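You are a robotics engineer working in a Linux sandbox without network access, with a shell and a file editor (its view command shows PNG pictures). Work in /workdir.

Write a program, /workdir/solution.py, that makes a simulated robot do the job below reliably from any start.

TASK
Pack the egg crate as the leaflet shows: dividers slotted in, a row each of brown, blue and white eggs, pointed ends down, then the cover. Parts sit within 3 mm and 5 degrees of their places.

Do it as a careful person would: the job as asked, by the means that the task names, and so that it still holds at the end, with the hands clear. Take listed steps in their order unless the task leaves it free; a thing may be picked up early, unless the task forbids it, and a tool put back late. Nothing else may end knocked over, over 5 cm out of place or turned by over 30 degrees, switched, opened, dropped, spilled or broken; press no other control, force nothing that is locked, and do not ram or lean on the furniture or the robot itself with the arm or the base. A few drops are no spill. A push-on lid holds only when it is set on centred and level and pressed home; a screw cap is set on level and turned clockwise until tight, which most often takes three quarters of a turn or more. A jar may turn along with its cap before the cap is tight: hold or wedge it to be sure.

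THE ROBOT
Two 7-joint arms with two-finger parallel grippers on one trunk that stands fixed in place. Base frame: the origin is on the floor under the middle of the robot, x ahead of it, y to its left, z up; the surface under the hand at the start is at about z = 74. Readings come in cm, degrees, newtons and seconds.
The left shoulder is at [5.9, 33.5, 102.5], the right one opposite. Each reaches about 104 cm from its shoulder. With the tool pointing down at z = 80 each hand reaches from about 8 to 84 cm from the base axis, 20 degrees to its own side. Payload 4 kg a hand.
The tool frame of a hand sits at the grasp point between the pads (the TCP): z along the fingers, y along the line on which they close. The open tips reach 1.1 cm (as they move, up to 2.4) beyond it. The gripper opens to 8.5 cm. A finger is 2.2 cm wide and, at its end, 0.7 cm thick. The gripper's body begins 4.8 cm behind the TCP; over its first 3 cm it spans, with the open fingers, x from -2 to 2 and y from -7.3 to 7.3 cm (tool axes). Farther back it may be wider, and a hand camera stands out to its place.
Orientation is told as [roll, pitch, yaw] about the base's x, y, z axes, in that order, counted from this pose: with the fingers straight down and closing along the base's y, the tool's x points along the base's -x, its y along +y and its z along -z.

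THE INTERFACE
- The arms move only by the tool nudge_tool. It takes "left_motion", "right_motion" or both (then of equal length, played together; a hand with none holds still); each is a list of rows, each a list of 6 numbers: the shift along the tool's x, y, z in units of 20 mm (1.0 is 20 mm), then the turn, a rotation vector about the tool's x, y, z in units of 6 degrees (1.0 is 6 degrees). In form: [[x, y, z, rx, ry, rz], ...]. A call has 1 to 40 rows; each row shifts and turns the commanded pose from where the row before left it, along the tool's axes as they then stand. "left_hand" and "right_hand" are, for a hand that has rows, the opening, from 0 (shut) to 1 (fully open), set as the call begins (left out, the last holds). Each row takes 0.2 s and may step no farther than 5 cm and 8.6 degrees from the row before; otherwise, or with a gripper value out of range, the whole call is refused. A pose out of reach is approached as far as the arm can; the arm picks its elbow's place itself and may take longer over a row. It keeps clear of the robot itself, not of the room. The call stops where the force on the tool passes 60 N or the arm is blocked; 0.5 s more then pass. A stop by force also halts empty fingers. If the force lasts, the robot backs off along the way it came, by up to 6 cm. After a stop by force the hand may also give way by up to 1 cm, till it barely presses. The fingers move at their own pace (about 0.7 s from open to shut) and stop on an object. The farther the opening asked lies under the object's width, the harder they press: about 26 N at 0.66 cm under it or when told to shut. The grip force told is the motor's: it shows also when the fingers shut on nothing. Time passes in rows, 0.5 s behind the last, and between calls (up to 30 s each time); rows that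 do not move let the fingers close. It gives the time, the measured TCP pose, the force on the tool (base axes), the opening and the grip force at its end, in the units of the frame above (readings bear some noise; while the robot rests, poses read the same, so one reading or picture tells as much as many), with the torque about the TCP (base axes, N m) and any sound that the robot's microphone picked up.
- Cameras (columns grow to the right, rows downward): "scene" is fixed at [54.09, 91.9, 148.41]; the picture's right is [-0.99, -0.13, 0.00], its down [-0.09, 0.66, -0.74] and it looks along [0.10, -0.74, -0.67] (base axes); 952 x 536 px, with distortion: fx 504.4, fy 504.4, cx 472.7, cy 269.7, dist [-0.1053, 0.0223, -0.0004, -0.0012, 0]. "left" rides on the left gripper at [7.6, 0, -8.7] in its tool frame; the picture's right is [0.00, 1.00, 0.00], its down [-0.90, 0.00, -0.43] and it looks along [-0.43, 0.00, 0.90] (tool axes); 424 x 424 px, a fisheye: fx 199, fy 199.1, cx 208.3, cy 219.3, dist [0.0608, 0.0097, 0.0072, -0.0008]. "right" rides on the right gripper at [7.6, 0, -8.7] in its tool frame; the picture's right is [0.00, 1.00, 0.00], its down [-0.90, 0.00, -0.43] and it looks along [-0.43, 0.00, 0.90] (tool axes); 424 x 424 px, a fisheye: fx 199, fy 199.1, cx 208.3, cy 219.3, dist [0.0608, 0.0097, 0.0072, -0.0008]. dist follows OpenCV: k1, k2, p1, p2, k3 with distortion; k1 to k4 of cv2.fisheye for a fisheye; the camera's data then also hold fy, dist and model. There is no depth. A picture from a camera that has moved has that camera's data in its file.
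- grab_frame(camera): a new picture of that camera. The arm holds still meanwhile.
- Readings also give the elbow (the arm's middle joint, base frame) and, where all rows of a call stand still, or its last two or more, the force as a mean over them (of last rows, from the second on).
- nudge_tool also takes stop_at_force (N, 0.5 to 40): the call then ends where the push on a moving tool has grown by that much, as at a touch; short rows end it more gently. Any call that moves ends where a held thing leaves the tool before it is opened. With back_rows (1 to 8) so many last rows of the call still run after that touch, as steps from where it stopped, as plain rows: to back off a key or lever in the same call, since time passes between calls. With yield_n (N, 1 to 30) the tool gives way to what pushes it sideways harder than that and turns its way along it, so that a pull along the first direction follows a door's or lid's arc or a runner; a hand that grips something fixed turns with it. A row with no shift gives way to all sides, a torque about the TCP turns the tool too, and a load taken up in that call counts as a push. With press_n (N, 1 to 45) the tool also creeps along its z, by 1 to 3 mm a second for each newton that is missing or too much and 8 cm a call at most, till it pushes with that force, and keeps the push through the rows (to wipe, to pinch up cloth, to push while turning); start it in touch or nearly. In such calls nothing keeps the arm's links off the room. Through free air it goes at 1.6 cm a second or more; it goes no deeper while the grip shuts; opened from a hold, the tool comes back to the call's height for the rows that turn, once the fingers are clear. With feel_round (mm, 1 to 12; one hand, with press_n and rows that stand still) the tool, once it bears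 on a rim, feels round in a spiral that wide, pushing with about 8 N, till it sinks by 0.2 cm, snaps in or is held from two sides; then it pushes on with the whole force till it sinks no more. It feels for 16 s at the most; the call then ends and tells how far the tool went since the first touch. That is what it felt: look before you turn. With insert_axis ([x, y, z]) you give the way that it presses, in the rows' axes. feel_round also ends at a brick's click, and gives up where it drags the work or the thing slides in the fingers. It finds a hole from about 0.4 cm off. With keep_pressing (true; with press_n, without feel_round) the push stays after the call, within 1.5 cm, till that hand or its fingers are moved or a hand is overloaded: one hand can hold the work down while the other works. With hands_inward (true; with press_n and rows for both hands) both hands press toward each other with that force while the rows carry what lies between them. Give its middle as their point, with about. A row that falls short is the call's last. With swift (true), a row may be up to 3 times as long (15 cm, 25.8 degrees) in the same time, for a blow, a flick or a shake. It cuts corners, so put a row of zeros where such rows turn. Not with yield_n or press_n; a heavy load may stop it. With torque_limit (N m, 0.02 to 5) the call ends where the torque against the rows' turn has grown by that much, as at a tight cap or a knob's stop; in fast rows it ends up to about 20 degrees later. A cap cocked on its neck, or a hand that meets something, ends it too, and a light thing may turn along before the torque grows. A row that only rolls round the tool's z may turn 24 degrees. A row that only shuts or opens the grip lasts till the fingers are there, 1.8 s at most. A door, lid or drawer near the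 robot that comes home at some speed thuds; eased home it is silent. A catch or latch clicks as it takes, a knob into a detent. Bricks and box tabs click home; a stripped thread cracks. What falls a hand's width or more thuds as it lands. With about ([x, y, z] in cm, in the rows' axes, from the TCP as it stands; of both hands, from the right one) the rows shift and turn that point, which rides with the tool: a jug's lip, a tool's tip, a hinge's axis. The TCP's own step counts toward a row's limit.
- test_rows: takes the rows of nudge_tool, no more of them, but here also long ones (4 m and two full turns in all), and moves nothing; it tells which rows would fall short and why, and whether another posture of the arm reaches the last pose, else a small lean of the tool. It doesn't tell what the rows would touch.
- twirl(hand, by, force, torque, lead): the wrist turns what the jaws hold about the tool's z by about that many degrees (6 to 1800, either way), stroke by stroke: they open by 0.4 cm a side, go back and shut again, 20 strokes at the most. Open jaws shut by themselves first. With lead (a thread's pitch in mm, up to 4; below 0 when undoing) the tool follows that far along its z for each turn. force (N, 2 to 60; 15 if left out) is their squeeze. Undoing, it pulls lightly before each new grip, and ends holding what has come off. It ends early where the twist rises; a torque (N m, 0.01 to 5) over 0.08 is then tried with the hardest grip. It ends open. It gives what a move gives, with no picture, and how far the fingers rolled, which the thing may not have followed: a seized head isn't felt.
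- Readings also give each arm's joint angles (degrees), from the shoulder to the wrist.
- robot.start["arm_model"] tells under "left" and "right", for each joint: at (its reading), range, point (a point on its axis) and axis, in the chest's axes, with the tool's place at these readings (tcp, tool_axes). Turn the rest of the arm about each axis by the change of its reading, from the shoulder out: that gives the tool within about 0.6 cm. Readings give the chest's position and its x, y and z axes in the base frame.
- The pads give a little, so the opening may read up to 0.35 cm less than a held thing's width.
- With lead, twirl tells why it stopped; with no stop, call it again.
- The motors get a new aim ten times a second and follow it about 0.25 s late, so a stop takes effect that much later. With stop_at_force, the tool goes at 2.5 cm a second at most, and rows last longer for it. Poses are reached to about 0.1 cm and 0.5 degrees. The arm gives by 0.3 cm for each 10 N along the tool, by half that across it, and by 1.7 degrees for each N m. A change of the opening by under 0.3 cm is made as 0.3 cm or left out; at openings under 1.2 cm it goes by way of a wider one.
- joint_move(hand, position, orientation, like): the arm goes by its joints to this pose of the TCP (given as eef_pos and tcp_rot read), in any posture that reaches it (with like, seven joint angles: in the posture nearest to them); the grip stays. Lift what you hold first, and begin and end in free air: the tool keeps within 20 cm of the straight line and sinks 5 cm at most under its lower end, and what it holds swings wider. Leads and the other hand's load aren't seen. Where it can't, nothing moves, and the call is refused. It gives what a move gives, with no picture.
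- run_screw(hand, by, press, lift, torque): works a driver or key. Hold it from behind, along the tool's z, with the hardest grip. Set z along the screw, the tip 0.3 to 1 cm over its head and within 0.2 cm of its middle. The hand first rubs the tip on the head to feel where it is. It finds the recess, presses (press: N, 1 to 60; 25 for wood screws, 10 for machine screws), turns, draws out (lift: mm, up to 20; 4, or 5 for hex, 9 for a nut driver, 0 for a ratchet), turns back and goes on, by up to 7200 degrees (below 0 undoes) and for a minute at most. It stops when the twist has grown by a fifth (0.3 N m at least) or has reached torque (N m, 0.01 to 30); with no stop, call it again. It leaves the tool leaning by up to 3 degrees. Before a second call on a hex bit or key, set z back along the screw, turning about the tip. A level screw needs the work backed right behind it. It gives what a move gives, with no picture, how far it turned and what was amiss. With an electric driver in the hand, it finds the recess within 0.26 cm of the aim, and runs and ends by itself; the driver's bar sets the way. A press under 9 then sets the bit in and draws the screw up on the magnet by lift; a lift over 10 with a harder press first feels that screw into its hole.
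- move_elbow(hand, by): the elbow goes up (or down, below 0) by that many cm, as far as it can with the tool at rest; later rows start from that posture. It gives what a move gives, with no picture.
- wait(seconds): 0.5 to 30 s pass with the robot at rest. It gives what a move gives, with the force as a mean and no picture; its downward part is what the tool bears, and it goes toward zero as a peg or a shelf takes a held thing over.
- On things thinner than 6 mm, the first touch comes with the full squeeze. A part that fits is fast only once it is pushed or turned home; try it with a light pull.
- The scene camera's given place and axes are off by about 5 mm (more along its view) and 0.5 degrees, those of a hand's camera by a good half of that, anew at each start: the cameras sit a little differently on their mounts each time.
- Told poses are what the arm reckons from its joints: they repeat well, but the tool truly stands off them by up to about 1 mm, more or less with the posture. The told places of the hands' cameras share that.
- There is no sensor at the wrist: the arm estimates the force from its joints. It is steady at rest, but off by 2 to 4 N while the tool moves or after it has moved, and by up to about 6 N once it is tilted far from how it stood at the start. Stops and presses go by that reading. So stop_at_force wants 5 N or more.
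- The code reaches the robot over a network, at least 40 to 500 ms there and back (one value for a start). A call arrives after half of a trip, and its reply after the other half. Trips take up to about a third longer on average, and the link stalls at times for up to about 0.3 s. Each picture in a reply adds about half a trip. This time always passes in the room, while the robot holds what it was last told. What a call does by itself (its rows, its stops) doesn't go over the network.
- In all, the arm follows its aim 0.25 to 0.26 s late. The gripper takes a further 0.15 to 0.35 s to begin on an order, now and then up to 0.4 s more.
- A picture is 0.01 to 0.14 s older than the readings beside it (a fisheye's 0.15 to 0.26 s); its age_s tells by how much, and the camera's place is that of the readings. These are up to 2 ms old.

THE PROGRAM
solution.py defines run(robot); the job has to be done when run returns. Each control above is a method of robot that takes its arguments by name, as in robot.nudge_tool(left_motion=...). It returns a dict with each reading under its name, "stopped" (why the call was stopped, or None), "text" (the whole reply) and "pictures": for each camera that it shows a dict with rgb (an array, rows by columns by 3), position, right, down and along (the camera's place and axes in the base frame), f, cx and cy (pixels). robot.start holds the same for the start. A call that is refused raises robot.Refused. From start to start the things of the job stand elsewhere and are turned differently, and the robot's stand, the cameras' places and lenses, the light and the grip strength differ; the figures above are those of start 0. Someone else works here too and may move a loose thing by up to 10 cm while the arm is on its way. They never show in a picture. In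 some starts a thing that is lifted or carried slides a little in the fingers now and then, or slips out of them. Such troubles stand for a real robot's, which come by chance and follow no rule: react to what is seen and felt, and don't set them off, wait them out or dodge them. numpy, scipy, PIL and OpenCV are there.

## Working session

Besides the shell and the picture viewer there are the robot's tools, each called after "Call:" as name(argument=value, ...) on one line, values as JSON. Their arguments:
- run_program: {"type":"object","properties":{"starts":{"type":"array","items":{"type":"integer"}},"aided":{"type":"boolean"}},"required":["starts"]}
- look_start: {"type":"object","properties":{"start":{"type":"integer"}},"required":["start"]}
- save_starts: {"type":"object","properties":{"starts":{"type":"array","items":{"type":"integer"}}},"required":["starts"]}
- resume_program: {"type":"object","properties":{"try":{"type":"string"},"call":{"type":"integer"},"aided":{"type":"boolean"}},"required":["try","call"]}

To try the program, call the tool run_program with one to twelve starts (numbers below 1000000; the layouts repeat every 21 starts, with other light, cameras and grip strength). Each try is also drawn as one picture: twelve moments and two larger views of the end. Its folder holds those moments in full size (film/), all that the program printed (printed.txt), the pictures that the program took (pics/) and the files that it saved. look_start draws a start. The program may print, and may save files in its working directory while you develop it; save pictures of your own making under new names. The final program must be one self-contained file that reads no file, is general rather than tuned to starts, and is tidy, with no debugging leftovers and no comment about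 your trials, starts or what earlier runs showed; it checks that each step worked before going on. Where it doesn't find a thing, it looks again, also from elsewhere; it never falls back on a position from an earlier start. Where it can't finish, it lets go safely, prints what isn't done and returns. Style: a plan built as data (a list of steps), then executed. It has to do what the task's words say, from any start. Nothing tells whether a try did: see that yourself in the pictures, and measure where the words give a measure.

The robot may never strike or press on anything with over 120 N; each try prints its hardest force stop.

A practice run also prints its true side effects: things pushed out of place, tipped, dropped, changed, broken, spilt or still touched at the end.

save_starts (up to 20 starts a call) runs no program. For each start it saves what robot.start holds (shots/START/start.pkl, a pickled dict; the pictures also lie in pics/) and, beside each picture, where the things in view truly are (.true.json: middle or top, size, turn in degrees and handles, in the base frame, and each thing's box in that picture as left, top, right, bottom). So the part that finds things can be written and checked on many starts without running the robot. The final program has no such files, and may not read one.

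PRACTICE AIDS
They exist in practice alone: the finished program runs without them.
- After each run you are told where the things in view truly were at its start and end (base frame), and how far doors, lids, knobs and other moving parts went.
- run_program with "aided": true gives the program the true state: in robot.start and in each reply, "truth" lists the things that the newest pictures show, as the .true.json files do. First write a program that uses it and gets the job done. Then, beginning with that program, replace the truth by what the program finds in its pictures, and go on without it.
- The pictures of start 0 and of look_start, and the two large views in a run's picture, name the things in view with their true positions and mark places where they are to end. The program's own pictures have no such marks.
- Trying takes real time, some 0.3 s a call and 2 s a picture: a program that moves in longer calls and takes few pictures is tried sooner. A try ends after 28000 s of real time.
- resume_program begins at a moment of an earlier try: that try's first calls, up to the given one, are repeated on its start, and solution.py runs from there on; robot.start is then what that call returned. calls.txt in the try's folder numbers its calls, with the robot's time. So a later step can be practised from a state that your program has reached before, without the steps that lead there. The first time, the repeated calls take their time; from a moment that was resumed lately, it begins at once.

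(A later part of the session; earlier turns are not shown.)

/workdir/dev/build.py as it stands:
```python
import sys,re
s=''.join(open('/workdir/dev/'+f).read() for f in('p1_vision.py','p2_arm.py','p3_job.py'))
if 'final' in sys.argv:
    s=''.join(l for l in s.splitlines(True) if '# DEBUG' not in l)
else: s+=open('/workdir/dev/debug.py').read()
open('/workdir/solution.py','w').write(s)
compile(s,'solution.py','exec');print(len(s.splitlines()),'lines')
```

```bash
cd /workdir; sed -n 1,370p dev/p3_job.py
```

```text
# --------------------------------------------------------------------- plan

Step = namedtuple("Step", "name kind seat")
DIVIDER_SEAT_Z = FLOOR_Z + DIVIDER_HEIGHT / 2

# Seats are given in the crate's frame: x runs to the robot's right and y away from it.
PLAN = [
    Step("far long divider", "long", flat_pose([0, PITCH / 2, DIVIDER_SEAT_Z], 0)),
    Step("near long divider", "long", flat_pose([0, -PITCH / 2, DIVIDER_SEAT_Z], 0)),
    Step("middle short divider", "short", flat_pose([0, 0, DIVIDER_SEAT_Z], 90)),
    Step("right short divider", "short", flat_pose([PITCH, 0, DIVIDER_SEAT_Z], 90)),
    Step("left short divider", "short", flat_pose([-PITCH, 0, DIVIDER_SEAT_Z], 90)),
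    *(Step("%s egg %d" % (colour, column + 1), colour,
           Pose([(column - 1.5) * PITCH, row * PITCH, EGG_SEAT_Z]))
      for colour, row, columns in (("brown", 1, (1, 0, 2, 3)),
                                   ("blue", 0, (2, 3, 1, 0)),
                                   ("white", -1, (1, 0, 2, 3))) for column in columns),
    Step("cover", "cover", Pose([0, 0, LEDGE_Z])),
]

# How each kind of part is handled.
#   width: between the pads            wide, loose: extra opening to take it and to let it go
#   squeeze: jaws' aim under its width tilts: leans of the hand, the best first
#   turns: those that leave it alike   play: axes in which it may sit askew in the hand, and how far
#   back: how far before its seat its far end is looked at
#   way_in: its poses on the way into the seat, as (ahead, up, pitch); a divider dips its far end
#           into the slot first, which leaves the other end more room
Handling = namedtuple("Handling", "width wide loose squeeze tilts turns play back way_in")
DIVIDER_PLAY = ((0, 1, 2, 4, 5), (0.5, 0.1, 0.1, 1.0, 0.5))
HANDLING = {
    "long": Handling(0.4, 1.6, 1.1, 2.0, (15, 25, 5, 35), (0, 180), DIVIDER_PLAY, 8.5,
                     ((-0.15, 2.7, 2.5), (-0.15, 1.65, 2.5), (0.08, 1.65, 2.5), (0.08, 1.1, 0))),
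    "short": Handling(0.4, 1.6, 1.1, 2.0, (16, 24, 32, 40), (0, 180), DIVIDER_PLAY, 6.5,
                      ((-0.15, 2.7, 3), (-0.15, 1.65, 3), (0.04, 1.65, 3), (0.0, 1.1, 0))),
    "cover": Handling(1.7, 1.9, 1.5, 2.0, (10, 20, 0, 30, -10), (0,),
                      (range(6), (0.5, 0.1, 0.5, 1, 4, 1)), 0, ((0, 3.0, 0),)),
    **dict.fromkeys(EGG_COLOURS, Handling(4.3, 1.2, 0.55, 0.48, (35, 40, 28, 45), range(0, 360, 15),
                                          ((0, 1, 2), 0.5), 0, ((0, 1.6, 0),))),
}
LIFT = 7.0
NARROW = 0.55
DETOUR = 12.0
ROUNDS_PER_STEP = 20

HOME = {"left": Pose([48, 42, 98], leaning(0, 25)), "right": Pose([48, -32, 98], leaning(0, 25))}
OVERVIEW = {"left": Pose([49, 30, 98], leaning(0, 25)), "right": Pose([49, -14, 98], leaning(0, 25))}

# Where each hand starts to search for what.
SEARCHES = {"left": (("crate", (68, 16)), ("cover", (68, 44)), ("long rack", (54, 32))),
            "right": (("tray", (68, -16)), ("short rack", (54, -6)))}

# Poses of the hand, from the middle of the crate, in which its camera is calibrated.
CALIBRATION = {
    "left": (((-4, 0, 11), 75, 12), ((-3, 0, 11), 40, 28), ((-3, 0, 18), 0, 25), ((-3, 0, 9), 0, 38),
             ((-1, 0, 12), -50, 25), ((-3, 2, 12), -95, 15)),
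    "right": (((-6, -5, 11), 0, 32), ((-5, -3, 18), 35, 35), ((-8, -8, 11), 35, 15),
              ((-3, -2, 10), 35, 42), ((-5, -4, 11), 75, 32)),
}

# Where shut fingers reach in behind the near wall to draw a thing nearer, and the slack they have.
HOOKS = {"crate": ((2.8, -6.2, 2.3), 0.6), "cover": ((0, -5.5, 3.6), 0.7)}
WITHIN_REACH_X = 72.0


# -------------------------------------------------------------------- grips

Grip = namedtuple("Grip", "cost pose width")


def grip_pose(kind, tilt, width=None, lowest=None):
    """Where the pads hold a part, in its frame, with the hand leaning along its x."""
    axes, tip = leaning(0, tilt), tip_reach(width or HANDLING[kind].width)
    if kind in EGG_COLOURS:
        return Pose(-axes @ [-0.45, 0, tip - 0.65], axes)
    if lowest is None:
        lowest = 5.5 if kind == "cover" else 0.1 - DIVIDER_HEIGHT / 2
    return Pose((lowest + 1.1 * abs(np.sin(np.radians(tilt)))) * UP - tip * axes[:, 2], axes)


def usual_grips(kind):
    how = HANDLING[kind]
    return [Grip(0.7 * rank, grip_pose(kind, tilt), how.width) for rank, tilt in enumerate(how.tilts)]


def odd_grips(kind):
    """Grips for a part that lies astray: an egg from any side, a divider also by its edges."""
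    width, rolls = HANDLING[kind].width, [turn([angle, 0, 0]) for angle in (90, -90)]
    if kind == "cover":
        return []
    if kind in EGG_COLOURS:
        length, middle = EGG_BLUNT + EGG_POINTED, (EGG_BLUNT - EGG_POINTED) / 2 * UP
        return [Grip(3 + abs(wrap(tilt - 35)) / 10, grip_pose(kind, tilt), width)
                for tilt in range(-170, 181, 10)] + [
            Grip(20, Pose(middle, roll) @ grip_pose(kind, 0, length), length) for roll in rolls]
    notches, end = np.array(NOTCHES[kind][0]), SHAPES[kind].high.max()
    grips = [Grip(3 + abs(x) / 3 + tilt / 20 + 2 * (lowest is not None),
                  Pose([x, 0, 0]) @ grip_pose(kind, tilt, lowest=lowest), width)
             for x in (0, -3.5, 3.5) for tilt in (0, 15, 30) for lowest in (None, 0)]
    for x, tilt, roll in itertools.product((-8.5, -6.5, -5, -3, 3, 5, 6.5, 8.5), (0, 12, 24, 36), rolls):
        if abs(x) < end - 2 and abs(notches - x + 0.5 * (tilt > 0)).min() > 1.3:
            grips.append(Grip(3 + tilt / 12 + abs(x) / 6,
                              Pose([x, 0, 0], roll) @ grip_pose(kind, tilt, DIVIDER_HEIGHT, 0),
                              DIVIDER_HEIGHT))
    return grips


def by_edges(kind, width):
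    return kind in DIVIDERS and width == DIVIDER_HEIGHT


def holder_with_parts(kind, pose):
    holder = Thing(kind, pose)
    if kind == "tray":
        seats = [("white", [x, y, EGG_SEAT_Z]) for x, y in grid(TRAY_PITCH)]
    else:
        count = sum(kind == step.kind + " rack" for step in PLAN)
        seats = [(kind.split()[0], [0, y, RACK_SEAT_Z]) for y in rack_seats(count)]
    return [holder] + [Thing(part, pose @ Pose(seat), holder) for part, seat in seats]


# -------------------------------------------------------------------- sight

class Table:
    """What is known about the things on the table, and the ways of finding it out."""

    def __init__(self, robot):
        self.arms = {side: Arm(robot, side) for side in ("left", "right")}
        self.active = None
        self.things = []
        self.holders = {}

    @property
    def crate(self):
        return self.holders["crate"]

    def others(self, thing):
        return [t for t in self.things if t is not thing]

    def group(self, thing):
        """A thing that stands on the table, with all that it carries."""
        base = thing.on or thing
        return [base] + [t for t in self.things if t.on is base]

    def take_turn(self, arm):
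        """Send the other arm home before this one works."""
        if self.active not in (None, arm):
            self.active.withdraw()
        self.active = arm
        return arm

    def nearer_arm(self, point):
        return self.take_turn(min(self.arms.values(), key=lambda a: np.linalg.norm(point - a.shoulder)))

    def agreement(self, group, view):
        """Fit a group to a picture and tell how well it agrees, from 0 to 1."""
        result = fit(group, [view], self.things)
        bare = view.bare_share(group, self.things)
        note("   agree", group[0].kind, group[0].pose, "%.2f/%d bare %.2f" % (result.share, result.expected, bare))  # DEBUG
        return (result.share - 2 * bare) * (result.expected >= 40)

    def track(self, thing, view, radius=12):
        """Bring a thing's group up to date by a picture, searching round if it has been moved."""
        group = self.group(thing)
        level = Pose((view.camera.table_z - group[0].pose.p[2]) * UP)
        before = [level @ t.pose for t in group]

        def trial(motion):
            for t, pose in zip(group, before):
                t.pose = motion @ pose
            return self.agreement(group, view), [t.pose for t in group]

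        trials = [trial(Pose())]
        if trials[0][0] < 0.55 and radius:
            for t, pose in zip(group, before):
                t.pose = pose
            places = search(group, view, radius, np.arange(-48, 49, 4), count=4)
            trials += [trial(motion) for _, motion in places]
        score, poses = max(trials, key=lambda t: t[0])
        for t, pose in zip(group, poses if score >= 0.4 else before):
            t.pose = pose
        return score >= 0.4

    def relocate(self, arm, thing):
        """Look for a thing from higher up and from several sides."""
        for shift in ((0, 0, 0), (-8, 0, 0), (0, 10, 0), (0, -10, 0)):
            arm.steer(arm.vantage(self.group(thing)[0].pose.p + shift))
            if self.track(thing, arm.look(), radius=18):
                return
        raise Mishap("the %s is not to be seen" % self.group(thing)[0].kind)

    def sort_eggs(self, group, view):
        """Give each egg of the tray its colour and tell whether they make up the three rows."""
        colours = [view.egg_colour(egg, group) for egg in group[1:]]
        for egg, colour in zip(group[1:], colours):
            egg.kind, egg.shape = colour or "white", SHAPES[colour or "white"]
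        return all(colours.count(colour) == 4 for colour in EGG_COLOURS)

    def discover(self, arm, view, kind, around):
        """Find a holder with its parts for the first time."""
        for attempt in range(5):
            group = holder_with_parts(kind, flat_pose([*around, TABLE_Z], -90))
            before, trials = [t.pose for t in group], []
            for _, motion in search(group, view, 22, np.arange(-60, 61, 4), any_egg=True, count=5):
                for t, pose in zip(group, before):
                    t.pose = motion @ pose
                if kind == "tray":
                    self.sort_eggs(group, view)
                trials.append((self.agreement(group, view), [t.pose for t in group]))
            score, poses = max(trials, key=lambda t: t[0])
            for t, pose in zip(group, poses):
                t.pose = pose
            if score >= 0.35 and (kind != "tray" or self.sort_eggs(group, view)):
                self.things += group
                self.holders[kind] = group[0]
                return
            shift = turn(120 * attempt * UP) @ [-8, 0, 0]
            arm.steer(arm.vantage(np.array([*around, TABLE_Z]) + shift))
            view = arm.look()
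        raise Mishap("the %s is not to be found" % kind)

    def tune_camera(self, arm):
        """Calibrate a hand camera on the crate; once more if the crate did not stay put meanwhile."""
        crate = self.crate
        for _ in range(4):
            views = []
            for offset, azimuth, tilt in CALIBRATION[arm.side]:
                pose = Pose(crate.pose.p + offset, leaning(azimuth, tilt))
                while arm.spare_reach(pose) < 1.5:
                    pose = pose.shifted(unit(arm.shoulder - pose.p) * (1, 1, 0))
                arm.steer(pose)
                views.append(arm.look())
                if not self.track(crate, views[-1]):
                    self.relocate(arm, crate)
            calibrate(arm.camera, views, crate)
            twins = [Thing("crate", crate.pose) for _ in views]
            fits = [fit([twin], [view], []) for twin, view in zip(twins, views)]
            note("calibrated", arm.side, arm.camera.error, crate.pose, np.array([f.share for f in fits]), np.array([distance(t.pose, crate.pose) for t in twins]))  # DEBUG
            if all(f.good(0.55) and distance(t.pose, crate.pose) < 0.12 for f, t in zip(fits, twins)):
                return
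            arm.camera = Camera()
        raise Mishap("the %s camera could not be calibrated" % arm.side)

    def survey(self):
        """Turn both hands to face the table, find everything and calibrate the cameras."""
        for arm in self.arms.values():
            arm.face_table()
        for side, searches in SEARCHES.items():
            arm = self.take_turn(self.arms[side])
            arm.steer(OVERVIEW[side])
            view = arm.look()
            for kind, around in searches:
                self.discover(arm, view, kind, around)
        for side in ("right", "left"):
            self.tune_camera(self.take_turn(self.arms[side]))

    def look_round(self, point, height):
        """Pictures of a place from above and from three sides."""
        arm, views = self.nearer_arm(point), []
        arm.rise(height)
        for shift in ((0, 0, 0), (-3, 13, 0), (-13, 0, 0), (-3, -13, 0)):
            arm.steer(arm.vantage(point + shift, height), opening=FULL_OPENING)
            views.append(arm.look())
        return views

    def find(self, part):
        """Find out where and how a lost part lies, looking ever farther round its last place."""
        last, self.things = part.pose, self.others(part)
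        try:
            for radius, shift in ((14, (0, 0, 0)), (28, (0, 0, 0)), (28, (-12, -20, 0)), (28, (-12, 20, 0))):
                part.pose = last.shifted(shift)
                for _ in range(3):
                    centre = part.pose
                    views = self.look_round(centre.p, 20 if part.kind == "cover" else 15)
                    for holder in self.holders.values():
                        if holder is not part and not holder.astray and distance(holder.pose, centre) < 22:
                            self.track(holder, views[0], radius=0)
                    if not recognise(part, views, self.things, radius):
                        break
                    if np.linalg.norm((part.pose.p - centre.p)[:2]) < 6:
                        part.lost = False
                        return
            part.pose = last
            raise Mishap("it is not to be found")
        finally:
            self.things.append(part)

    def measure(self, part, view):
        """Refine the pose of a part that is about to be taken, and tell whether it is as expected."""
        before = part.pose
        if part.astray:
            result = fit([part], [view], self.things, (0, 1, 2), (4, 3, 2), 0.3)
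            part.pose.p[2] = before.p[2]
            good = result.good(0.45) and distance(before, part.pose) < 0.45
        elif part.kind in EGG_COLOURS:
            result = fit([part], [view], self.things, (3, 4), (5, 3, 2), 10.0, EGG_PIVOT)
            good = result.good(0.6) and part.pose.tilt < 5 and view.egg_colour(part, self.things) == part.kind
            note("   tilt %.1f" % part.pose.tilt)  # DEBUG
            part.pose = Pose(part.pose.p, before.R)
        else:
            good = True
            if part.kind in DIVIDERS:
                overhang = view.overhang(part, TABLE)
                note("   overhang in rack %.2f" % overhang)  # DEBUG
                if overhang < np.inf:
                    ends = view.far_end(part, [[0, 0, 0], [overhang, 0, 0]])
                    part.pose = part.pose.shifted(ends[1] - ends[0])
                good = overhang < np.inf and view.on_edge(part)
            result = fit([part], [view], self.things, reaches=(3, 2, 2), spread=(0.2, 0.1, 0.5))
        note("   measure", part.kind, part.pose, "%.2f/%d" % (result.share, result.expected), good)  # DEBUG
        return good

    def measure_held(self, arm, view):
        """See how the part really sits between the pads, and tell whether it can be placed so."""
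        part = arm.held
        expected, trials = part.pose, []
        free, spread = HANDLING[part.kind].play
        if part.kind in DIVIDERS:
            overhang = view.overhang(part, PALE)
            note("   overhang %.2f" % overhang)  # DEBUG
            if abs(overhang) > 0.25:
                return False
        for slide in (0,) if part.kind in DIVIDERS else (0, 0.7, 1.4):
            part.pose = expected.shifted(-slide * UP)
            result = fit([part], [view], self.things, free, (5, 3, 2, 2), spread)
            trials.append((result.share * (result.expected >= 15) - 0.02 * slide, part.pose))
        score, part.pose = max(trials, key=lambda t: t[0])
        note("   in hand", (expected.inverse() @ part.pose).p, turn_of(expected.R.T @ part.pose.R), np.array([t[0] for t in trials]))  # DEBUG
        if part.kind in EGG_COLOURS and abs(part.pose.p[2] - expected.p[2]) < 0.4:
            part.pose.p[2] = expected.p[2]
        if score >= 0.4:
            arm.held_pose = view.tool.inverse() @ part.pose
        return score >= 0.4

    def sits_well(self, part, seat, views):
        """Whether pictures show a part in its seat of the crate. An egg that only leans is not lost."""
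        seat = self.crate.pose @ seat
        if part.kind in EGG_COLOURS:
            part.pose = seat @ EGG_UPSIDE_DOWN
            rival = fit([part], views, self.things, (3, 4), (5, 3, 2), 10.0, (0, 0, 0.5))
            part.pose = seat
            result = fit([part], views, self.things, (3, 4), (5, 3, 2), 10.0, EGG_PIVOT)
            note("   sits", part.kind, "t%.1f" % part.pose.tilt, "%.2f/%d %.2f rival %.2f" % (result.share, result.expected, result.closeness, rival.closeness))  # DEBUG
            part.lost = not (result.good(0.6) and result.closeness > rival.closeness and part.pose.tilt < 20
                             and views[0].egg_colour(part, self.things) == part.kind)
            return not part.lost and part.pose.tilt < 3.4
        if part.kind == "cover":
            part.pose = seat
            result = fit([part], views, self.things, range(6), (6, 4, 3, 2), 1.0)
            part.lost = not (result.good(0.5) and distance(seat, part.pose) < 0.3 and part.pose.tilt < 2)
            note("   sits cover", seat.inverse() @ part.pose, "%.2f/%d" % (result.share, result.expected))  # DEBUG
        else:
            tops = part.pose(part.shape.core * (1, 0, 0) + DIVIDER_HEIGHT / 2 * UP)
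            share = max(view.likeness(tops[None], DARK).mean() for view in views)
            note("   sits", part.kind, "%.2f" % share)  # DEBUG
            part.lost = share < 0.0
        return not part.lost


# ---------------------------------------------------------------------- job

class Job(Table):
    """The skills that carry out the plan."""

    def __init__(self, robot):
        super().__init__(robot)
        self.seated = {}
        self.reseated = Counter()
        self.in_doubt = False
```

```bash
cd /workdir; sed -n 370,745p dev/p3_job.py
```

```text
        self.in_doubt = False

    # Choosing

    def strain(self, arm, part, pads, opening):
        """The cost of having the hand at a pose; infinite where it cannot be."""
        lean, roll = np.degrees(np.arcsin(np.clip(pads.R[2, :2], -1, 1)))
        spare = min(arm.spare_reach(pads), arm.spare_reach(pads.shifted(LIFT * UP)))
        if abs(pads.yaw) > 125 or pads.R[2, 2] > 0 or not -16 < lean < 61 or abs(roll) > 26 or spare < 0.3:
            return np.inf
        gap = least_gap(pads(hand_points(opening)), self.others(part))
        return np.inf if gap < -0.05 else (
            abs(pads.yaw - heading(pads.p - arm.shoulder)) / 100 + abs(roll) / 15 + max(2 - spare, 0)
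            + 8 * max(0.4 - gap, 0) + 3 * arm.failures_at(pads))

    def stance(self, arm, part, target, grip, azimuth):
        """The best way to have a held part at a target, coming from an azimuth: cost and pose."""
        how, options = HANDLING[part.kind], []
        for angle in how.turns:
            pose = Pose(target.p, turn(angle * UP) @ target.R)
            pads = pose @ grip.pose
            cost = self.strain(arm, part, pads, grip.width + how.loose)
            options.append((cost + abs(pads.yaw - azimuth) / 400, pose))
        return min(options, key=lambda option: option[0])

    def choose_part(self, step):
        """A part that lies astray, or else the one that stands like the seat, from left to right."""
        parts = [t for t in self.things if t.kind == step.kind and t not in self.seated.values()]
        strays = [t for t in parts if t.astray]
        if strays:
            return min(strays, key=lambda t: distance(t.pose, self.crate.pose @ step.seat))
        parts.sort(key=lambda t: -t.pose.p[1])
        empty = sorted(s.seat.p[0] for s in PLAN if s.kind == step.kind and s.name not in self.seated)
        return parts[empty.index(step.seat.p[0])]

    def choose_grip(self, part, target):
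        """The best arm, turn of the part, grip and opening, and whether they serve at the target too."""
        how, best = HANDLING[part.kind], (np.inf,)
        usual = usual_grips(part.kind)
        grips = usual + odd_grips(part.kind) if part.astray else usual
        for grip, arm in itertools.product(sorted(grips, key=lambda g: g.cost), self.arms.values()):
            base = grip.cost + 0.3 * (arm is not self.active)
            if by_edges(part.kind, grip.width):
                base += 3 * (part.kind == "long" and arm.side == "left")
            if base >= best[0]:
                continue
            ways = []
            for angle, extra in itertools.product(how.turns, (how.wide, NARROW)[:1 + part.astray]):
                pads = part.pose @ flat_pose([0, 0, 0], angle) @ grip.pose
                cost = self.strain(arm, part, pads, grip.width + extra) + 2.5 * (extra == NARROW)
                ways.append((base + cost, pads.yaw, angle, grip.width + extra))
            cost, azimuth, angle, opening = min(ways)
            if cost < best[0]:
                fits = part.kind in EGG_COLOURS or (grip in usual and not (part.kind == "cover" and part.astray))
                putting = self.stance(arm, part, target, grip, azimuth)[0] if fits else np.inf
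                cost += min(putting, DETOUR) if part.astray else putting
                if cost < best[0]:
                    best = (cost, arm, angle, grip, opening, putting < DETOUR or not part.astray)
        if best[0] < np.inf: note("   option %.2f" % best[0], best[1].side, "turn", best[2], "grip %.1f" % best[3].cost, best[3].pose, best[4:], part.pose @ flat_pose([0, 0, 0], best[2]) @ best[3].pose)  # DEBUG
        return best[1:]

    def choose_rest(self, arm):
        """Where to set the held part aside: its rack, its place on the table or a hole of the tray.

        An egg is stood as nearly upright as the grip allows, so that the next grip can do better.
        """
        part, grip = arm.held, arm.grip
        rests = [(0, *part.home)]
        if part.kind in EGG_COLOURS:
            tray, rests = self.holders["tray"], []
            upright = np.degrees(np.arctan2(grip.pose.R[2, 0], -grip.pose.R[2, 2]))
            for tilt, (x, y) in itertools.product(
                    set(np.clip(wrap(upright - 30) + 30 + np.arange(-45, 46, 15), 0, 60)), grid(TRAY_PITCH)):
                lean = Pose([x, y, EGG_SEAT_Z + EGG_PIVOT[2]], leaning(0, tilt) @ grip.pose.R.T)
                seat = lean @ Pose(-np.array(EGG_PIVOT) * max(np.cos(np.radians(lean.tilt)), 0.3))
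                if all(distance(tray.pose @ seat, t.pose) > 4.6 for t in self.others(part) if t is not tray):
                    rests.append((lean.tilt / 6 + (tray.pose @ seat).p[0] / 6, tray, seat))
        best = (np.inf,)
        for base, holder, seat in sorted(rests, key=lambda rest: rest[0]):
            if base < best[0]:
                target = holder.pose @ seat if holder else seat
                cost = base + self.stance(arm, part, target, grip, arm.aim.yaw)[0]
                best = min(best, (cost, holder, seat), key=lambda option: option[0])
        if best[0] == np.inf:
            raise Mishap("there is no place to set it aside")
        note("   rest %.1f" % best[0], best[2])  # DEBUG
        return best[1:]

    # Handling

    def lose(self, part):
        part.on, part.astray, part.lost = None, True, True

    def check_hold(self, arm):
        """Notice by the jaws that the part has left the hand."""
        note("   hold", arm.opening, arm.squeeze, arm.force)  # DEBUG
        if not (max(arm.width - 0.45, 0.12) < arm.opening < arm.width + 0.4 and arm.squeeze > 1.5):
            self.lose(arm.held)
            arm.held, self.in_doubt = None, True
            raise Mishap("it is not in the hand")

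    def pick(self, arm, part, grip, opening):
        expected = part.pose
        arm.rise((expected @ grip.pose).p[2] + LIFT - TABLE_Z if part.astray else 0)
        arm.steer((expected @ grip.pose).shifted(LIFT * UP), opening=opening)
        view = arm.look()
        if not part.astray and not self.track(part, view):
            self.relocate(arm, part)
            raise Mishap("it was not where it had been")
        if distance(expected, part.pose) > 1.2:
            raise Mishap("it has been moved")
        if not self.measure(part, view):
            self.lose(part)
            raise Mishap("it is not as expected")
        if part.kind == "cover" and not part.astray:
            part.home = (None, part.pose)
        goal = part.pose @ grip.pose
        sink = 0.55 * by_edges(part.kind, grip.width)
        arm.steer(goal.shifted(2.6 * UP), exact=True)
        if arm.move(goal.shifted(-sink * UP), step=0.5, stop_at_force=8) and arm.pose.p[2] > goal.p[2] + 0.3:
            arm.failures.append(goal)
            arm.move(goal.shifted(LIFT * UP))
            self.lose(part)
            raise Mishap("the fingers met something")
        arm.grasp(part, grip, HANDLING[part.kind].squeeze)
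        try:
            self.check_hold(arm)
        except Mishap:
            arm.set_opening(opening)
            raise
        arm.move(goal.shifted(1.5 * UP), step=0.6) or arm.move(goal.shifted(LIFT * UP), step=2.0)
        self.check_hold(arm)

    def line_up(self, arm, holder, seat, careful):
        """Carry the held part over a seat and look; gives the part's pose in that seat."""
        part = arm.held
        how = HANDLING[part.kind]

        def look_from(pose, at_part):
            arm.move(pose @ arm.held_pose.inverse(), step=3.0)
            self.check_hold(arm)
            view = arm.look()
            if at_part and not self.measure_held(arm, view) and careful:
                raise Mishap("it has shifted in the fingers")
            return view

        for _ in range(5):
            cost, target = self.stance(arm, part, holder.pose @ seat if holder else seat, arm.grip, arm.aim.yaw)
            if cost == np.inf:
                raise Mishap("its seat is out of reach")
            hover = target.shifted(LIFT * UP)
            if careful and how.back:
                look_from(hover.stepped([-how.back, 0, 0, 0, 0, 0]), True)
            view = look_from(hover, not how.back)
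            if holder:
                within = holder.pose.inverse() @ target
                if not self.track(holder, view):
                    self.relocate(arm, holder)
                    continue
                target = holder.pose @ within
            if distance(target.shifted(LIFT * UP), part.pose) < 1.0:
                return target
        arm.failures.append(arm.aim)
        raise Mishap("it could not be lined up with its seat")

    def let_go(self, arm, holder, pose):
        part = arm.held
        arm.set_opening(arm.width + HANDLING[part.kind].loose)
        part.on, part.pose, part.astray, arm.held = holder, pose, False, None
        arm.move(arm.aim.shifted(LIFT * UP), step=1.5)

    def put(self, arm, seat):
        """Lower the held part into a seat of the crate."""
        how = HANDLING[arm.held.kind]
        for _ in range(3):
            target = self.line_up(arm, self.crate, seat, careful=True)
            grip = arm.grip.pose
            goal = target @ grip
            way = [target.stepped([ahead, 0, up, 0, pitch, 0]) @ grip for ahead, up, pitch in how.way_in]
            if not arm.move(goal.shifted(LIFT * UP), way[0], step=0.5, stop_at_force=10):
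                arm.steer(way[0], exact=True)
                note("   entry", way[0].p - arm.pose.p, turn_of(way[0].R @ arm.pose.R.T))  # DEBUG
                arm.move(*way[1:], goal.shifted(-0.1 * UP), step=0.3, stop_at_force=8)
            note("   down", arm.pose.p - goal.p, arm.force)  # DEBUG
            self.check_hold(arm)
            if arm.pose.p[2] - goal.p[2] < 0.3:
                return self.let_go(arm, self.crate, target)
            arm.move(goal.shifted(LIFT * UP), step=1.5)
        self.in_doubt = True
        raise Mishap("it does not go into its seat")

    def hand_over(self, giver):
        """Hold out a divider by its edges, so that the other hand can take it by its faces."""
        part, held, how = giver.held, giver.grip.pose, HANDLING[giver.held.kind]
        taker = next(arm for arm in self.arms.values() if arm is not giver)
        inward = 1 if giver.side == "right" else -1
        half_way = Pose([60, 3 * inward, 95], leaning(35 * inward, 30))
        offer = Pose(half_way.p, leaning(35 * inward, 90) @ turn(90 * np.sign(held.R[2, 1]) * -UP))
        pose, options = offer @ held.inverse(), []
        in_the_way = hand_shape(giver.width + how.wide)
        for x, tilt, angle in itertools.product((0, -2, 2, -4, 4), (15, 28, 40), how.turns):
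            grip = Grip(abs(x) / 4 + tilt / 20, flat_pose([x, 0, 0], angle) @ grip_pose(part.kind, tilt), how.width)
            gap = in_the_way.distance((held.inverse() @ grip.pose)(hand_points(how.width + how.wide))).min()
            cost = (grip.cost + self.strain(taker, part, pose @ grip.pose, how.width) + 3 * max(3 - gap, 0)
                    + self.stance(taker, part, part.home[0].pose @ part.home[1], grip, 0)[0])
            options.append((cost if gap > 1 else np.inf, gap, grip))
        cost, gap, grip = min(options, key=lambda option: option[0])
        note("   hand over %.1f gap %.1f" % (cost, gap), held, grip.pose, pose, pose @ grip.pose)  # DEBUG
        if cost == np.inf:
            raise Mishap("the other hand cannot take it")
        giver.rise(half_way.p[2] - TABLE_Z)
        giver.steer(half_way, offer, exact=True, step=3.0)
        self.check_hold(giver)
        part.pose = giver.pose @ giver.held_pose
        goal = part.pose @ grip.pose
        try:
            taker.rise(goal.p[2] + LIFT - TABLE_Z)
            taker.steer(goal.shifted(LIFT * UP), goal.shifted(2.6 * UP), exact=True, opening=how.width + 2.4)
            if taker.move(goal, step=0.5, stop_at_force=8) or not taker.is_at(goal, 0.3, 2):
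                taker.failures.append(goal)
                raise Mishap("the other hand does not get to it")
            taker.set_opening(0)
            note("   taker", taker.opening, taker.force, giver.force)  # DEBUG
            if not 0.2 < taker.opening < 0.6:
                raise Mishap("the other hand missed it")
        except Mishap:
            taker.set_opening(how.width + 2.4)
            taker.rise(goal.p[2] + LIFT - TABLE_Z)
            taker.withdraw()
            raise
        taker.grasp(part, grip, how.squeeze)
        giver.held = None
        giver.set_opening(giver.width + how.wide)
        giver.move(giver.aim.stepped([0, 0, -5, 0, 0, 0]), step=1.5)
        giver.move(giver.aim.shifted([-3, -18 * inward, 0]))
        return self.take_turn(taker)

    def set_aside(self, arm):
        """Put the held part down, however it sits in the fingers, to be taken anew."""
        self.check_hold(arm)
        part = arm.held
        if by_edges(part.kind, arm.width):
            arm = self.hand_over(arm)
        holder, seat = self.choose_rest(arm)
        arm.rise(arm.aim.p[2] + 3 - TABLE_Z if arm.aim.p[2] < 90 else 0)
        target = self.line_up(arm, holder, seat, careful=False)
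        goal = target @ arm.grip.pose
        if not arm.move(goal.shifted(LIFT * UP), goal.shifted(2.8 * UP), step=0.5, stop_at_force=10):
            arm.steer(goal.shifted(2.8 * UP), exact=True)
            arm.move(goal.shifted(-0.2 * UP), step=0.3, stop_at_force=8)
        note("   back down", arm.pose.p - goal.p, arm.force)  # DEBUG
        self.check_hold(arm)
        self.let_go(arm, holder, target)
        if part.kind in EGG_COLOURS:
            self.lose(part)

    def lay_down(self, arm):
        """Let go of the held part where it is, once it bears on what is under it."""
        if by_edges(arm.held.kind, arm.width):
            arm.move(Pose(arm.aim.p, leaning(0, angle_between(arm.grip.pose.R[:, 0], np.eye(3)[0]) % 180)))
        arm.move(Pose(arm.aim.p * (1, 1, 0) + TABLE_Z * UP, arm.aim.R), step=0.5, stop_at_force=6)
        part = arm.held
        self.let_go(arm, None, arm.pose @ arm.held_pose)
        self.lose(part)

    def draw_nearer(self, thing):
        """Hook the shut fingers behind the near wall of the crate or the cover and draw it in."""
        tip, slack = HOOKS[thing.kind]
        arm = self.nearer_arm(thing.pose.p)
        self.relocate(arm, thing)
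        away, axes = thing.pose.R[:, 1], leaning(thing.pose.yaw + 90, 20)
        hook = Pose(thing.pose(tip) - tip_reach(0) * axes[:, 2], axes)
        arm.steer(hook.shifted(LIFT * UP), opening=0)
        if not arm.move(hook, step=0.5, stop_at_force=8):
            arm.move(hook.shifted(-away * (thing.pose.p[0] - WITHIN_REACH_X + 1 + slack)), step=0.4, stop_at_force=25)
            arm.move(arm.aim.shifted(0.5 * away), step=0.4)
        arm.move(arm.aim.shifted(LIFT * UP), step=1.5)
        self.relocate(arm, thing)

    # Carrying out the plan

    def inspect(self):
        """Look over all that is in the crate; what does not sit well has to be done again."""
        covered = "cover" in self.seated
        views = self.look_round(self.crate.pose.p, 17 if covered else 12)
        if not self.track(self.crate, views[0]):
            self.relocate(self.active, self.crate)
            raise Mishap("the crate has been moved")
        fit(self.group(self.crate)[:1] if covered else self.group(self.crate), views, self.things, reaches=(3, 2))
        for step in PLAN:
            part = self.seated.get(step.name)
            if part and covered == (step.kind == "cover") and not self.sits_well(part, step.seat, views):
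                self.reseated[step.name] += 1
                if part.lost or self.reseated[step.name] <= 3:
                    print("%s: it does not sit well" % step.name)
                    part.on, part.astray = None, True
                    del self.seated[step.name]
        self.in_doubt = False

    def advance(self, step):
        """Do what comes next toward a step: clear up after a mishap, or else the step itself."""
        for arm in self.arms.values():
            if arm.held:
                return self.set_aside(arm)
        self.active.rise(LIFT)
        for part in self.things:
            if part.lost:
                return self.find(part)
        part = self.choose_part(step)
        if self.in_doubt and not part.astray:
            return self.inspect()
        choice = self.choose_grip(part, self.crate.pose @ step.seat)
        if not choice:
            for thing in (self.crate, part):
                if thing.kind in HOOKS and not thing.astray and thing.pose.p[0] > WITHIN_REACH_X:
                    return self.draw_nearer(thing)
            self.relocate(self.active, self.crate)
            part.lost = part.astray
            raise Mishap("it is out of reach")
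        arm, angle, grip, opening, direct = choice
        was_astray, part.pose = part.astray, part.pose @ flat_pose([0, 0, 0], angle)
        self.pick(self.take_turn(arm), part, grip, opening)
        if direct:
            self.put(arm, step.seat)
            self.seated[step.name] = part
            view = arm.look()
            self.track(self.crate, view)
            well = part.kind != "cover" and self.sits_well(part, step.seat, [view])
            part.lost = False
            self.in_doubt |= was_astray or not well or len(self.seated) == len(PLAN) - 1

    def carry_out(self):
        """Work through the plan until all of it is done or one step has failed too often."""
        rounds = Counter()
        while self.in_doubt or len(self.seated) < len(PLAN):
            step = next((step for step in PLAN if step.name not in self.seated), PLAN[-1])
            rounds[step.name] += 1
            if rounds[step.name] > ROUNDS_PER_STEP:
                raise Mishap("gave up on the " + step.name)
            note("STEP", step.name)  # DEBUG
            try:
                if self.in_doubt and not any(t.astray or t.on in self.arms.values() for t in self.things):
                    self.inspect()
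                else:
                    self.advance(step)
            except Mishap as mishap:
                print("%s: %s" % (step.name, mishap))

    def leave(self):
        """Put down whatever is still held and take the hands clear."""
        for arm in self.arms.values():
            for action in (self.set_aside, self.lay_down):
                with contextlib.suppress(Mishap):
                    if arm.held:
                        action(arm)
        for arm in self.arms.values():
            with contextlib.suppress(Mishap):
                arm.withdraw()


def run(robot):
    job = Job(robot)
    try:
        job.survey()
        job.carry_out()
    except Mishap as mishap:
        print("Stopped:", mishap)
    finally:
        job.leave()
        left = [step.name for step in PLAN if step.name not in job.seated]
        print("Not done: " + ", ".join(left) if left else "The crate is packed.")
```

```bash
cd /workdir; cat dev/mock.py; cat dev/h_slide.py; python3 dev/build.py; (time python3 dev/mock.py 0) 2>&1 | tail -20
```

```text
"""kinematic mock robot for smoke tests: mock.py START [event python]"""
import sys,pickle,copy;sys.path.insert(0,'/workdir');sys.path.insert(0,'/workdir/dev')
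import numpy as np,cv2
import solution as S
from solution import Pose,Thing,turn,UP,flat_pose
from scipy.spatial.transform import Rotation as Ro
class Mock:
    is_replay=True
    class Refused(Exception): pass
    def __init__(s,n,hook=None):
        s.start=st=pickle.load(open('/workdir/shots/%d/start.pkl'%n,'rb'));s.hook=hook;s.rng=np.random.default_rng(n)
        s.pose={h:Pose(st[h+'_eef_pos'],Ro.from_euler('xyz',st[h+'_tcp_rot'],degrees=True).as_matrix()@np.diag([-1.,1,-1])) for h in('left','right')}
        s.cam={h:s.pose[h].R.T@np.array([st['pictures'][h][k] for k in('right','down','along')]).T for h in s.pose}
        s.open={'left':8.5,'right':8.5};s.held={'left':None,'right':None};s.n=0;s.pics=[];s.lifts=0
        r=s.rng;u=r.uniform
        s.things=[Thing('crate',flat_pose([u(68,73),u(12,17),74],u(-100,-80))),Thing('cover',flat_pose([u(68,72),u(46,50),74],u(-100,-80)))]
        s.things+=S.holder_with_parts('long rack',flat_pose([u(48,52),u(30,40),74],u(-105,-70)))+S.holder_with_parts('short rack',flat_pose([u(48,52),u(-10,4),74],u(-105,-80)))
        tray=S.holder_with_parts('tray',flat_pose([u(68,72),u(-20,-16),74],u(-100,-85)))
        for e,c in zip(tray[1:],r.permutation(['brown','blue','white']*4)): e.kind=str(c);e.shape=S.SHAPES[c]
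        s.things+=tray;s.rays={}
    def reply(s,stopped=None):
        d={'stopped':stopped,'text':'','t':s.n}
        for h,p in s.pose.items():
            d[h+'_eef_pos']=p.p.tolist();d[h+'_tcp_rot']=Ro.from_matrix(p.R@np.diag([-1.,1,-1])).as_euler('xyz',degrees=True).tolist()
            d[h+'_opening']=s.open[h];d[h+'_gripper_force']=20 if s.held[h] or s.open[h]<.05 else 0;d[h+'_ft_force']=[0,0,0];d[h+'_joint angles']=[0]*7;d[h+'_elbow']=[20,30,135]
        return d
    def jaws(s,h,o):
        if s.held[h]:
            if o>s.open[h]+.1:
                t=s.held[h][0];s.held[h]=None;s.open[h]=o
                if s.hook: s.hook(s,'release',h,t)
            return
        g=np.stack(np.meshgrid(np.linspace(-1,1,9),np.arange(-s.open[h]/2,s.open[h]/2,.02),np.linspace(-1.2,S.tip_reach(o)-.05,12)),-1).reshape(-1,3)
        for t in s.things if o<s.open[h] and len(g) else []:
            if t.kind in S.HANDLING and np.linalg.norm(t.pose.p-s.pose[h].p)<t.shape.bound+3:
                ins=t.shape.distance(t.pose.inverse()(s.pose[h](g)))<0
                if ins.any() and np.ptp(g[ins,1])>o-.05:
                    mid=(g[ins,1].max()+g[ins,1].min())/2;t.pose=t.pose.shifted(-mid*s.pose[h].R[:,1])
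                    s.held[h]=[t,s.pose[h].inverse()@t.pose];s.open[h]=np.ptp(g[ins,1])-.02;s.lifts+=1;return
        s.open[h]=o
    def nudge_tool(s,**k):
        s.n+=1
        for h in s.pose:
            rows=k.get(h+'_motion')
            if rows is None: continue
            assert 1<=len(rows)<=40
            if h+'_hand' in k: assert 0<=k[h+'_hand']<=1;s.jaws(h,k[h+'_hand']*8.5)
            for r in rows:
                r=np.array(r);assert np.linalg.norm(r[:3])*2<=5 and np.linalg.norm(r[3:])*6<=8.6,r
                s.pose[h]=s.pose[h].stepped(r*[2,2,2,6,6,6])
                if s.held[h]: s.held[h][0].pose=s.pose[h]@s.held[h][1]
                if s.hook: s.hook(s,'row',h,s.held[h] and s.held[h][0])
        return s.reply()
    def grab_frame(s,camera):
        h=camera
        if h=='scene': return {'pictures':{}}
        p=dict(s.start['pictures'][h]);R=s.pose[h].R@s.cam[h]
        p.update(right=R[:,0],down=R[:,1],along=R[:,2]);v=S.View(p,S.Camera(),s.pose[h],s.open[h])
        if h not in s.rays: s.rays[h]=v.rays(np.stack(np.meshgrid(np.arange(424.),np.arange(424.)),-1).reshape(-1,2))@v.eye.R
        rays=s.rays[h]@v.eye.R.T;o='right' if h=='left' else 'left'
        d,su=S.cast(s.things+[v.hand,Thing('hand',s.pose[o],shape=S.hand_shape(s.open[o]))],v.eye.p,rays)
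        pads=S.cast([v.pads],v.eye.p,rays)[0]<d+.3;X=v.eye.p+rays*np.minimum(d,1e3)[:,None]
        for t in s.things:
            if t.kind=='crate':
                i=np.flatnonzero(su==S.PALE);q=t.pose.inverse()(X[i]);su[i[np.linalg.norm(q[:,None]-t.shape.holes,axis=2).min(1)<S.HOLE_RADIUS]]=S.HOLE
        im=S.PALETTE[su];im[pads]=(70,72,75)
        im=cv2.GaussianBlur(im.reshape(424,424,3),(0,0),.9)+s.rng.normal(0,2,(424,424,3))
        p['rgb']=np.clip(im,0,255).astype(np.uint8);s.pics.append(p['rgb']);return {'pictures':{h:p},'text':''}
    def report(s):
        c=s.things[0].pose
        for st in S.PLAN:
            t=min((t for t in s.things if t.kind==st.kind),key=lambda t:S.distance(t.pose,c@st.seat));d=S.distance(t.pose,c@st.seat)
            if d>.3 or t.pose.tilt>5: print('MOCK off:',st.name,'%.2f %.1f'%(d,t.pose.tilt))
        print('MOCK done',s.n,'calls',len(s.pics),'pictures')
if __name__=='__main__':
    g={'S':S,'np':np,'Pose':Pose,'turn':turn,'UP':UP,'flat_pose':flat_pose}
    if len(sys.argv)>2: exec(open(sys.argv[2]).read(),g)
    m=Mock(int(sys.argv[1]),g.get('hook'))
    if 'setup' in g: g['setup'](m)
    S._OUT[0]=open('/tmp/mock%s.txt'%sys.argv[1],'w');S.run(m);m.report();pickle.dump(m.pics,open('/tmp/mockpics.pkl','wb'))
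done=set()
def hook(m,what,h,t):
    if what=='row' and t and m.lifts in(1,4,9,20) and m.lifts not in done and m.pose[h].p[2]>83.5:
        done.add(m.lifts);t.pose=t.pose.shifted(-1.3*UP);m.held[h][1]=m.pose[h].inverse()@t.pose
    if what=='release' and t.kind in('long','short') and t.pose.p[2]<75.6: t.pose.p[2]=75.7
1752 lines
blue egg 3: it is out of reach
blue egg 3: it is out of reach
blue egg 3: it is out of reach
blue egg 3: it is out of reach
blue egg 3: it is out of reach
blue egg 3: it is out of reach
Stopped: gave up on the blue egg 3
Not done: blue egg 3, blue egg 2, blue egg 1, white egg 2, white egg 1, white egg 3, white egg 4, cover
MOCK off: blue egg 2 5.58 0.0
MOCK off: blue egg 1 11.18 0.0
MOCK off: white egg 2 27.41 0.0
MOCK off: white egg 1 32.98 0.0
MOCK off: white egg 3 21.85 0.0
MOCK off: white egg 4 16.33 0.0
MOCK off: cover 36.12 0.0
MOCK done 260 calls 131 pictures

real	2m47.653s
user	3m46.166s
sys	0m9.287s
```

```bash
cd /workdir; grep -v "picture" /tmp/mock0.txt | cut -c1-200 | head -150 | awk 'NR<45 || NR>110'; grep -n "STEP blue egg 3" /tmp/mock0.txt | head -2; grep -v "picture" /tmp/mock0.txt | grep -A12 "STEP blue egg 3" | head -30 | cut -c1-200
```

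```text
   agree crate <71.20 13.35 74.00 y-99.2 t0.0> 1.00/672 bare 0.00
   agree crate <72.09 18.87 74.00 y-99.2 t0.0> 0.60/671 bare 0.23
   agree crate <65.67 14.25 74.00 y-99.3 t0.0> 0.49/568 bare 0.25
   agree crate <71.20 13.35 74.00 y-99.2 t0.0> 1.00/672 bare 0.00
   agree crate <72.09 18.87 74.00 y-99.2 t0.0> 0.60/671 bare 0.23
   agree cover <68.07 49.26 74.00 y-81.8 t0.0> 1.00/695 bare 0.00
   agree cover <68.32 47.56 74.00 y-81.8 t0.0> 0.64/693 bare 0.12
   agree cover <67.85 50.78 74.00 y-81.8 t0.0> 0.67/702 bare 0.09
   agree cover <68.80 44.22 74.00 y-81.8 t0.0> 0.52/714 bare 0.27
   agree cover <69.28 40.89 74.00 y-81.7 t0.0> 0.46/723 bare 0.38
   agree long rack <50.41 37.31 74.00 y-85.9 t0.0> 0.79/360 bare 0.00
   agree long rack <50.30 38.97 74.00 y-86.0 t0.0> 0.55/345 bare 0.08
   agree long rack <51.77 37.29 74.00 y-96.4 t0.0> 0.22/364 bare 0.20
   agree long rack <50.52 35.78 74.00 y-86.0 t0.0> 0.61/354 bare 0.10
   agree long rack <49.71 37.32 74.00 y-90.3 t0.0> 0.39/325 bare 0.13
   agree tray <71.44 -19.87 74.00 y-89.0 t0.0> 1.00/873 bare 0.00
   agree tray <70.39 -19.88 74.00 y-86.8 t0.0> 0.27/874 bare 0.05
   agree tray <70.43 -19.85 74.00 y-95.0 t0.0> 0.31/875 bare 0.07
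   agree tray <71.44 -19.87 74.00 y-89.0 t0.0> 1.00/872 bare 0.00
   agree tray <65.03 -19.97 74.00 y-89.0 t0.0> 0.71/814 bare 0.33
   agree short rack <51.74 1.44 74.00 y-104.9 t0.0> 0.86/423 bare 0.00
   agree short rack <51.74 1.43 74.00 y-104.8 t0.0> 0.78/465 bare 0.00
   agree short rack <52.05 2.62 74.00 y-104.8 t0.0> 0.67/424 bare 0.06
   agree short rack <52.99 0.83 74.00 y-118.5 t0.0> 0.25/464 bare 0.15
   agree short rack <51.31 -0.18 74.00 y-105.0 t0.0> 0.64/422 bare 0.12
   agree crate <71.18 13.35 74.00 y-99.2 t0.0> 1.00/608 bare 0.00
   agree crate <71.18 13.35 74.00 y-99.2 t0.0> 1.00/616 bare 0.00
   agree crate <71.18 13.35 74.00 y-99.2 t0.0> 1.00/658 bare 0.00
   agree crate <71.18 13.35 74.00 y-99.2 t0.0> 1.00/462 bare 0.00
   agree crate <71.18 13.35 74.00 y-99.2 t0.0> 1.00/521 bare 0.00
calibrated right [-0.01 -0.06 -0.2  -0.   -0.09 -0.06  0.42 -0.35 -0.25] <71.20 13.37 74.09 y-99.1 t0.0> [1. 1. 1. 1. 1.] [0.01 0.02 0.03 0.01 0.02]
   agree crate <71.18 13.35 74.00 y-99.2 t0.0> 1.00/525 bare 0.00
   agree crate <71.19 13.35 74.00 y-99.2 t0.0> 1.00/495 bare 0.00
   agree crate <71.19 13.35 74.00 y-99.2 t0.0> 1.00/612 bare 0.00
   agree crate <71.19 13.35 74.00 y-99.2 t0.0> 1.00/438 bare 0.00
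   agree crate <71.18 13.35 74.00 y-99.2 t0.0> 1.00/488 bare 0.00
   agree crate <71.19 13.35 74.00 y-99.2 t0.0> 1.00/541 bare 0.00
calibrated left [-0.   -0.09 -0.21  0.01 -0.04 -0.    0.5  -0.13 -0.77] <71.18 13.35 74.09 y-99.2 t0.0> [1. 1. 1. 1. 1. 1.] [0.03 0.   0.02 0.01 0.01 0.02]
STEP far long divider
   option 6.74 left turn 180 grip 0.0 <-0.60 -0.00 1.73 y0.0 t165.0> (2.0, np.True_) <52.15 36.83 77.43 y94.1 t165.0>
   agree long rack <50.43 37.32 74.09 y-86.0 t0.0> 0.90/309 bare 0.00
   overhang in rack -0.03
   on edge 6.9
   measure long <52.13 37.42 75.79 y94.0 t0.0> 0.81/118 True
STEP left short divider
   option 5.24 left turn 0 grip 0.0 <-0.64 -0.00 1.74 y0.0 t164.0> (2.0, np.True_) <48.60 2.89 77.52 y-105.1 t164.0>
   agree short rack <51.71 1.39 74.09 y-104.9 t0.0> 0.83/166 bare 0.00
   overhang in rack 0.01
   on edge 7.2
   measure short <48.43 2.28 75.79 y-104.8 t0.0> 0.66/88 True
   hold 0.38000000000000034 20 [0 0 0]
   hold 0.38000000000000034 20 [0 0 0]
   hold 0.38000000000000034 20 [0 0 0]
   overhang 0.01
   in hand [0.01 0.   0.01] [ 0.   -0.02  0.05] [1.]
   hold 0.38000000000000034 20 [0 0 0]
   agree crate <71.21 13.36 74.09 y-99.2 t0.0> 0.94/828 bare 0.00
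   entry [-0.  0.  0.] [-0. -0.  0.]
   down [ 0.  -0.  -0.1] [0 0 0]
   hold 0.38000000000000034 20 [0 0 0]
   agree crate <71.20 13.34 74.09 y-99.2 t0.0> 0.93/912 bare 0.00
   sits short 1.00
STEP brown egg 2
   option 3.31 left turn 30 grip 0.0 <-0.50 0.00 1.49 y0.0 t145.0> (5.5, np.True_) <64.84 -22.75 79.29 y-59.0 t145.0>
   agree tray <71.42 -19.85 74.09 y-89.0 t0.0> 0.99/511 bare 0.00
   tilt 0.3
   measure brown <65.08 -23.16 77.89 y-59.0 t0.0> 1.00/64 True
   hold 4.260000000000003 20 [0 0 0]
   hold 4.260000000000003 20 [0 0 0]
   hold 4.260000000000003 20 [0 0 0]
   in hand [0.02 0.   0.02] [-0. -0.  0.] [0.94 0.9  0.89]
   agree crate <71.18 13.37 74.09 y-99.2 t0.0> 0.89/521 bare 0.00
   entry [-0.  0.  0.] [0. 0. 0.]
   down [ 0.  -0.  -0.1] [0 0 0]
   hold 4.260000000000003 20 [0 0 0]
   agree crate <71.17 13.37 74.09 y-99.1 t0.0> 0.90/695 bare 0.00
   sits brown t1.4 0.81/64 0.53 rival 0.58
STEP brown egg 1
   agree crate <71.18 13.35 74.09 y-99.2 t0.0> 0.93/1255 bare 0.00
   sits long 1.00
   sits long 1.00
   sits short 1.00
   sits short 1.00
   sits short 1.00
273:STEP blue egg 3
288:STEP blue egg 3
STEP blue egg 3
   agree crate <71.18 13.35 74.09 y-99.2 t0.0> 0.92/1364 bare 0.00
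   sits long 1.00
   sits long 1.00
   sits short 1.00
   sits short 1.00
   sits short 1.00
   sits brown t1.7 0.83/235 0.51 rival 0.46
   sits brown t1.9 0.83/222 0.55 rival 0.52
   sits brown t2.2 0.77/235 0.50 rival 0.46
   sits brown t2.2 0.81/226 0.52 rival 0.48
STEP blue egg 3
   option 3.41 left turn 45 grip 0.0 <-0.50 0.00 1.49 y0.0 t145.0> (5.5, np.True_) <71.02 -16.31 79.39 y-44.0 t145.0>
   agree tray <71.42 -19.86 74.09 y-89.1 t0.0> 1.00/373 bare 0.00
   tilt 0.1
   measure blue <71.37 -16.66 77.89 y-44.1 t0.0> 1.00/64 True
   hold 4.260000000000003 20 [0 0 0]
   hold 4.260000000000003 20 [0 0 0]
   hold 4.260000000000003 20 [0 0 0]
   in hand [0.02 0.01 0.08] [0. 0. 0.] [0.88 0.87 0.86]
   agree crate <71.17 13.37 74.09 y-99.2 t0.0> 0.91/514 bare 0.00
   entry [-0.  0.  0.] [0. 0. 0.]
   down [ 0.  -0.  -0.1] [0 0 0]
   hold 4.260000000000003 20 [0 0 0]
--
STEP blue egg 3
   agree crate <71.17 13.35 74.09 y-99.2 t0.0> 0.87/1156 bare 0.00
   agree short rack <51.70 1.37 74.09 y-104.8 t0.0> 0.95/20 bare 0.00
   recognise blue evidence 0.76 <70.84 10.59 78.01 y-104.4 t61.5> score 0.60 <70.72 10.62 77.72 y0.1 t1.9> [0.6  0.52 0.19 0.25 0.27 0.25 0.26 0.21 0.34 0.3  0.2  0.23]
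STEP blue egg 3
```

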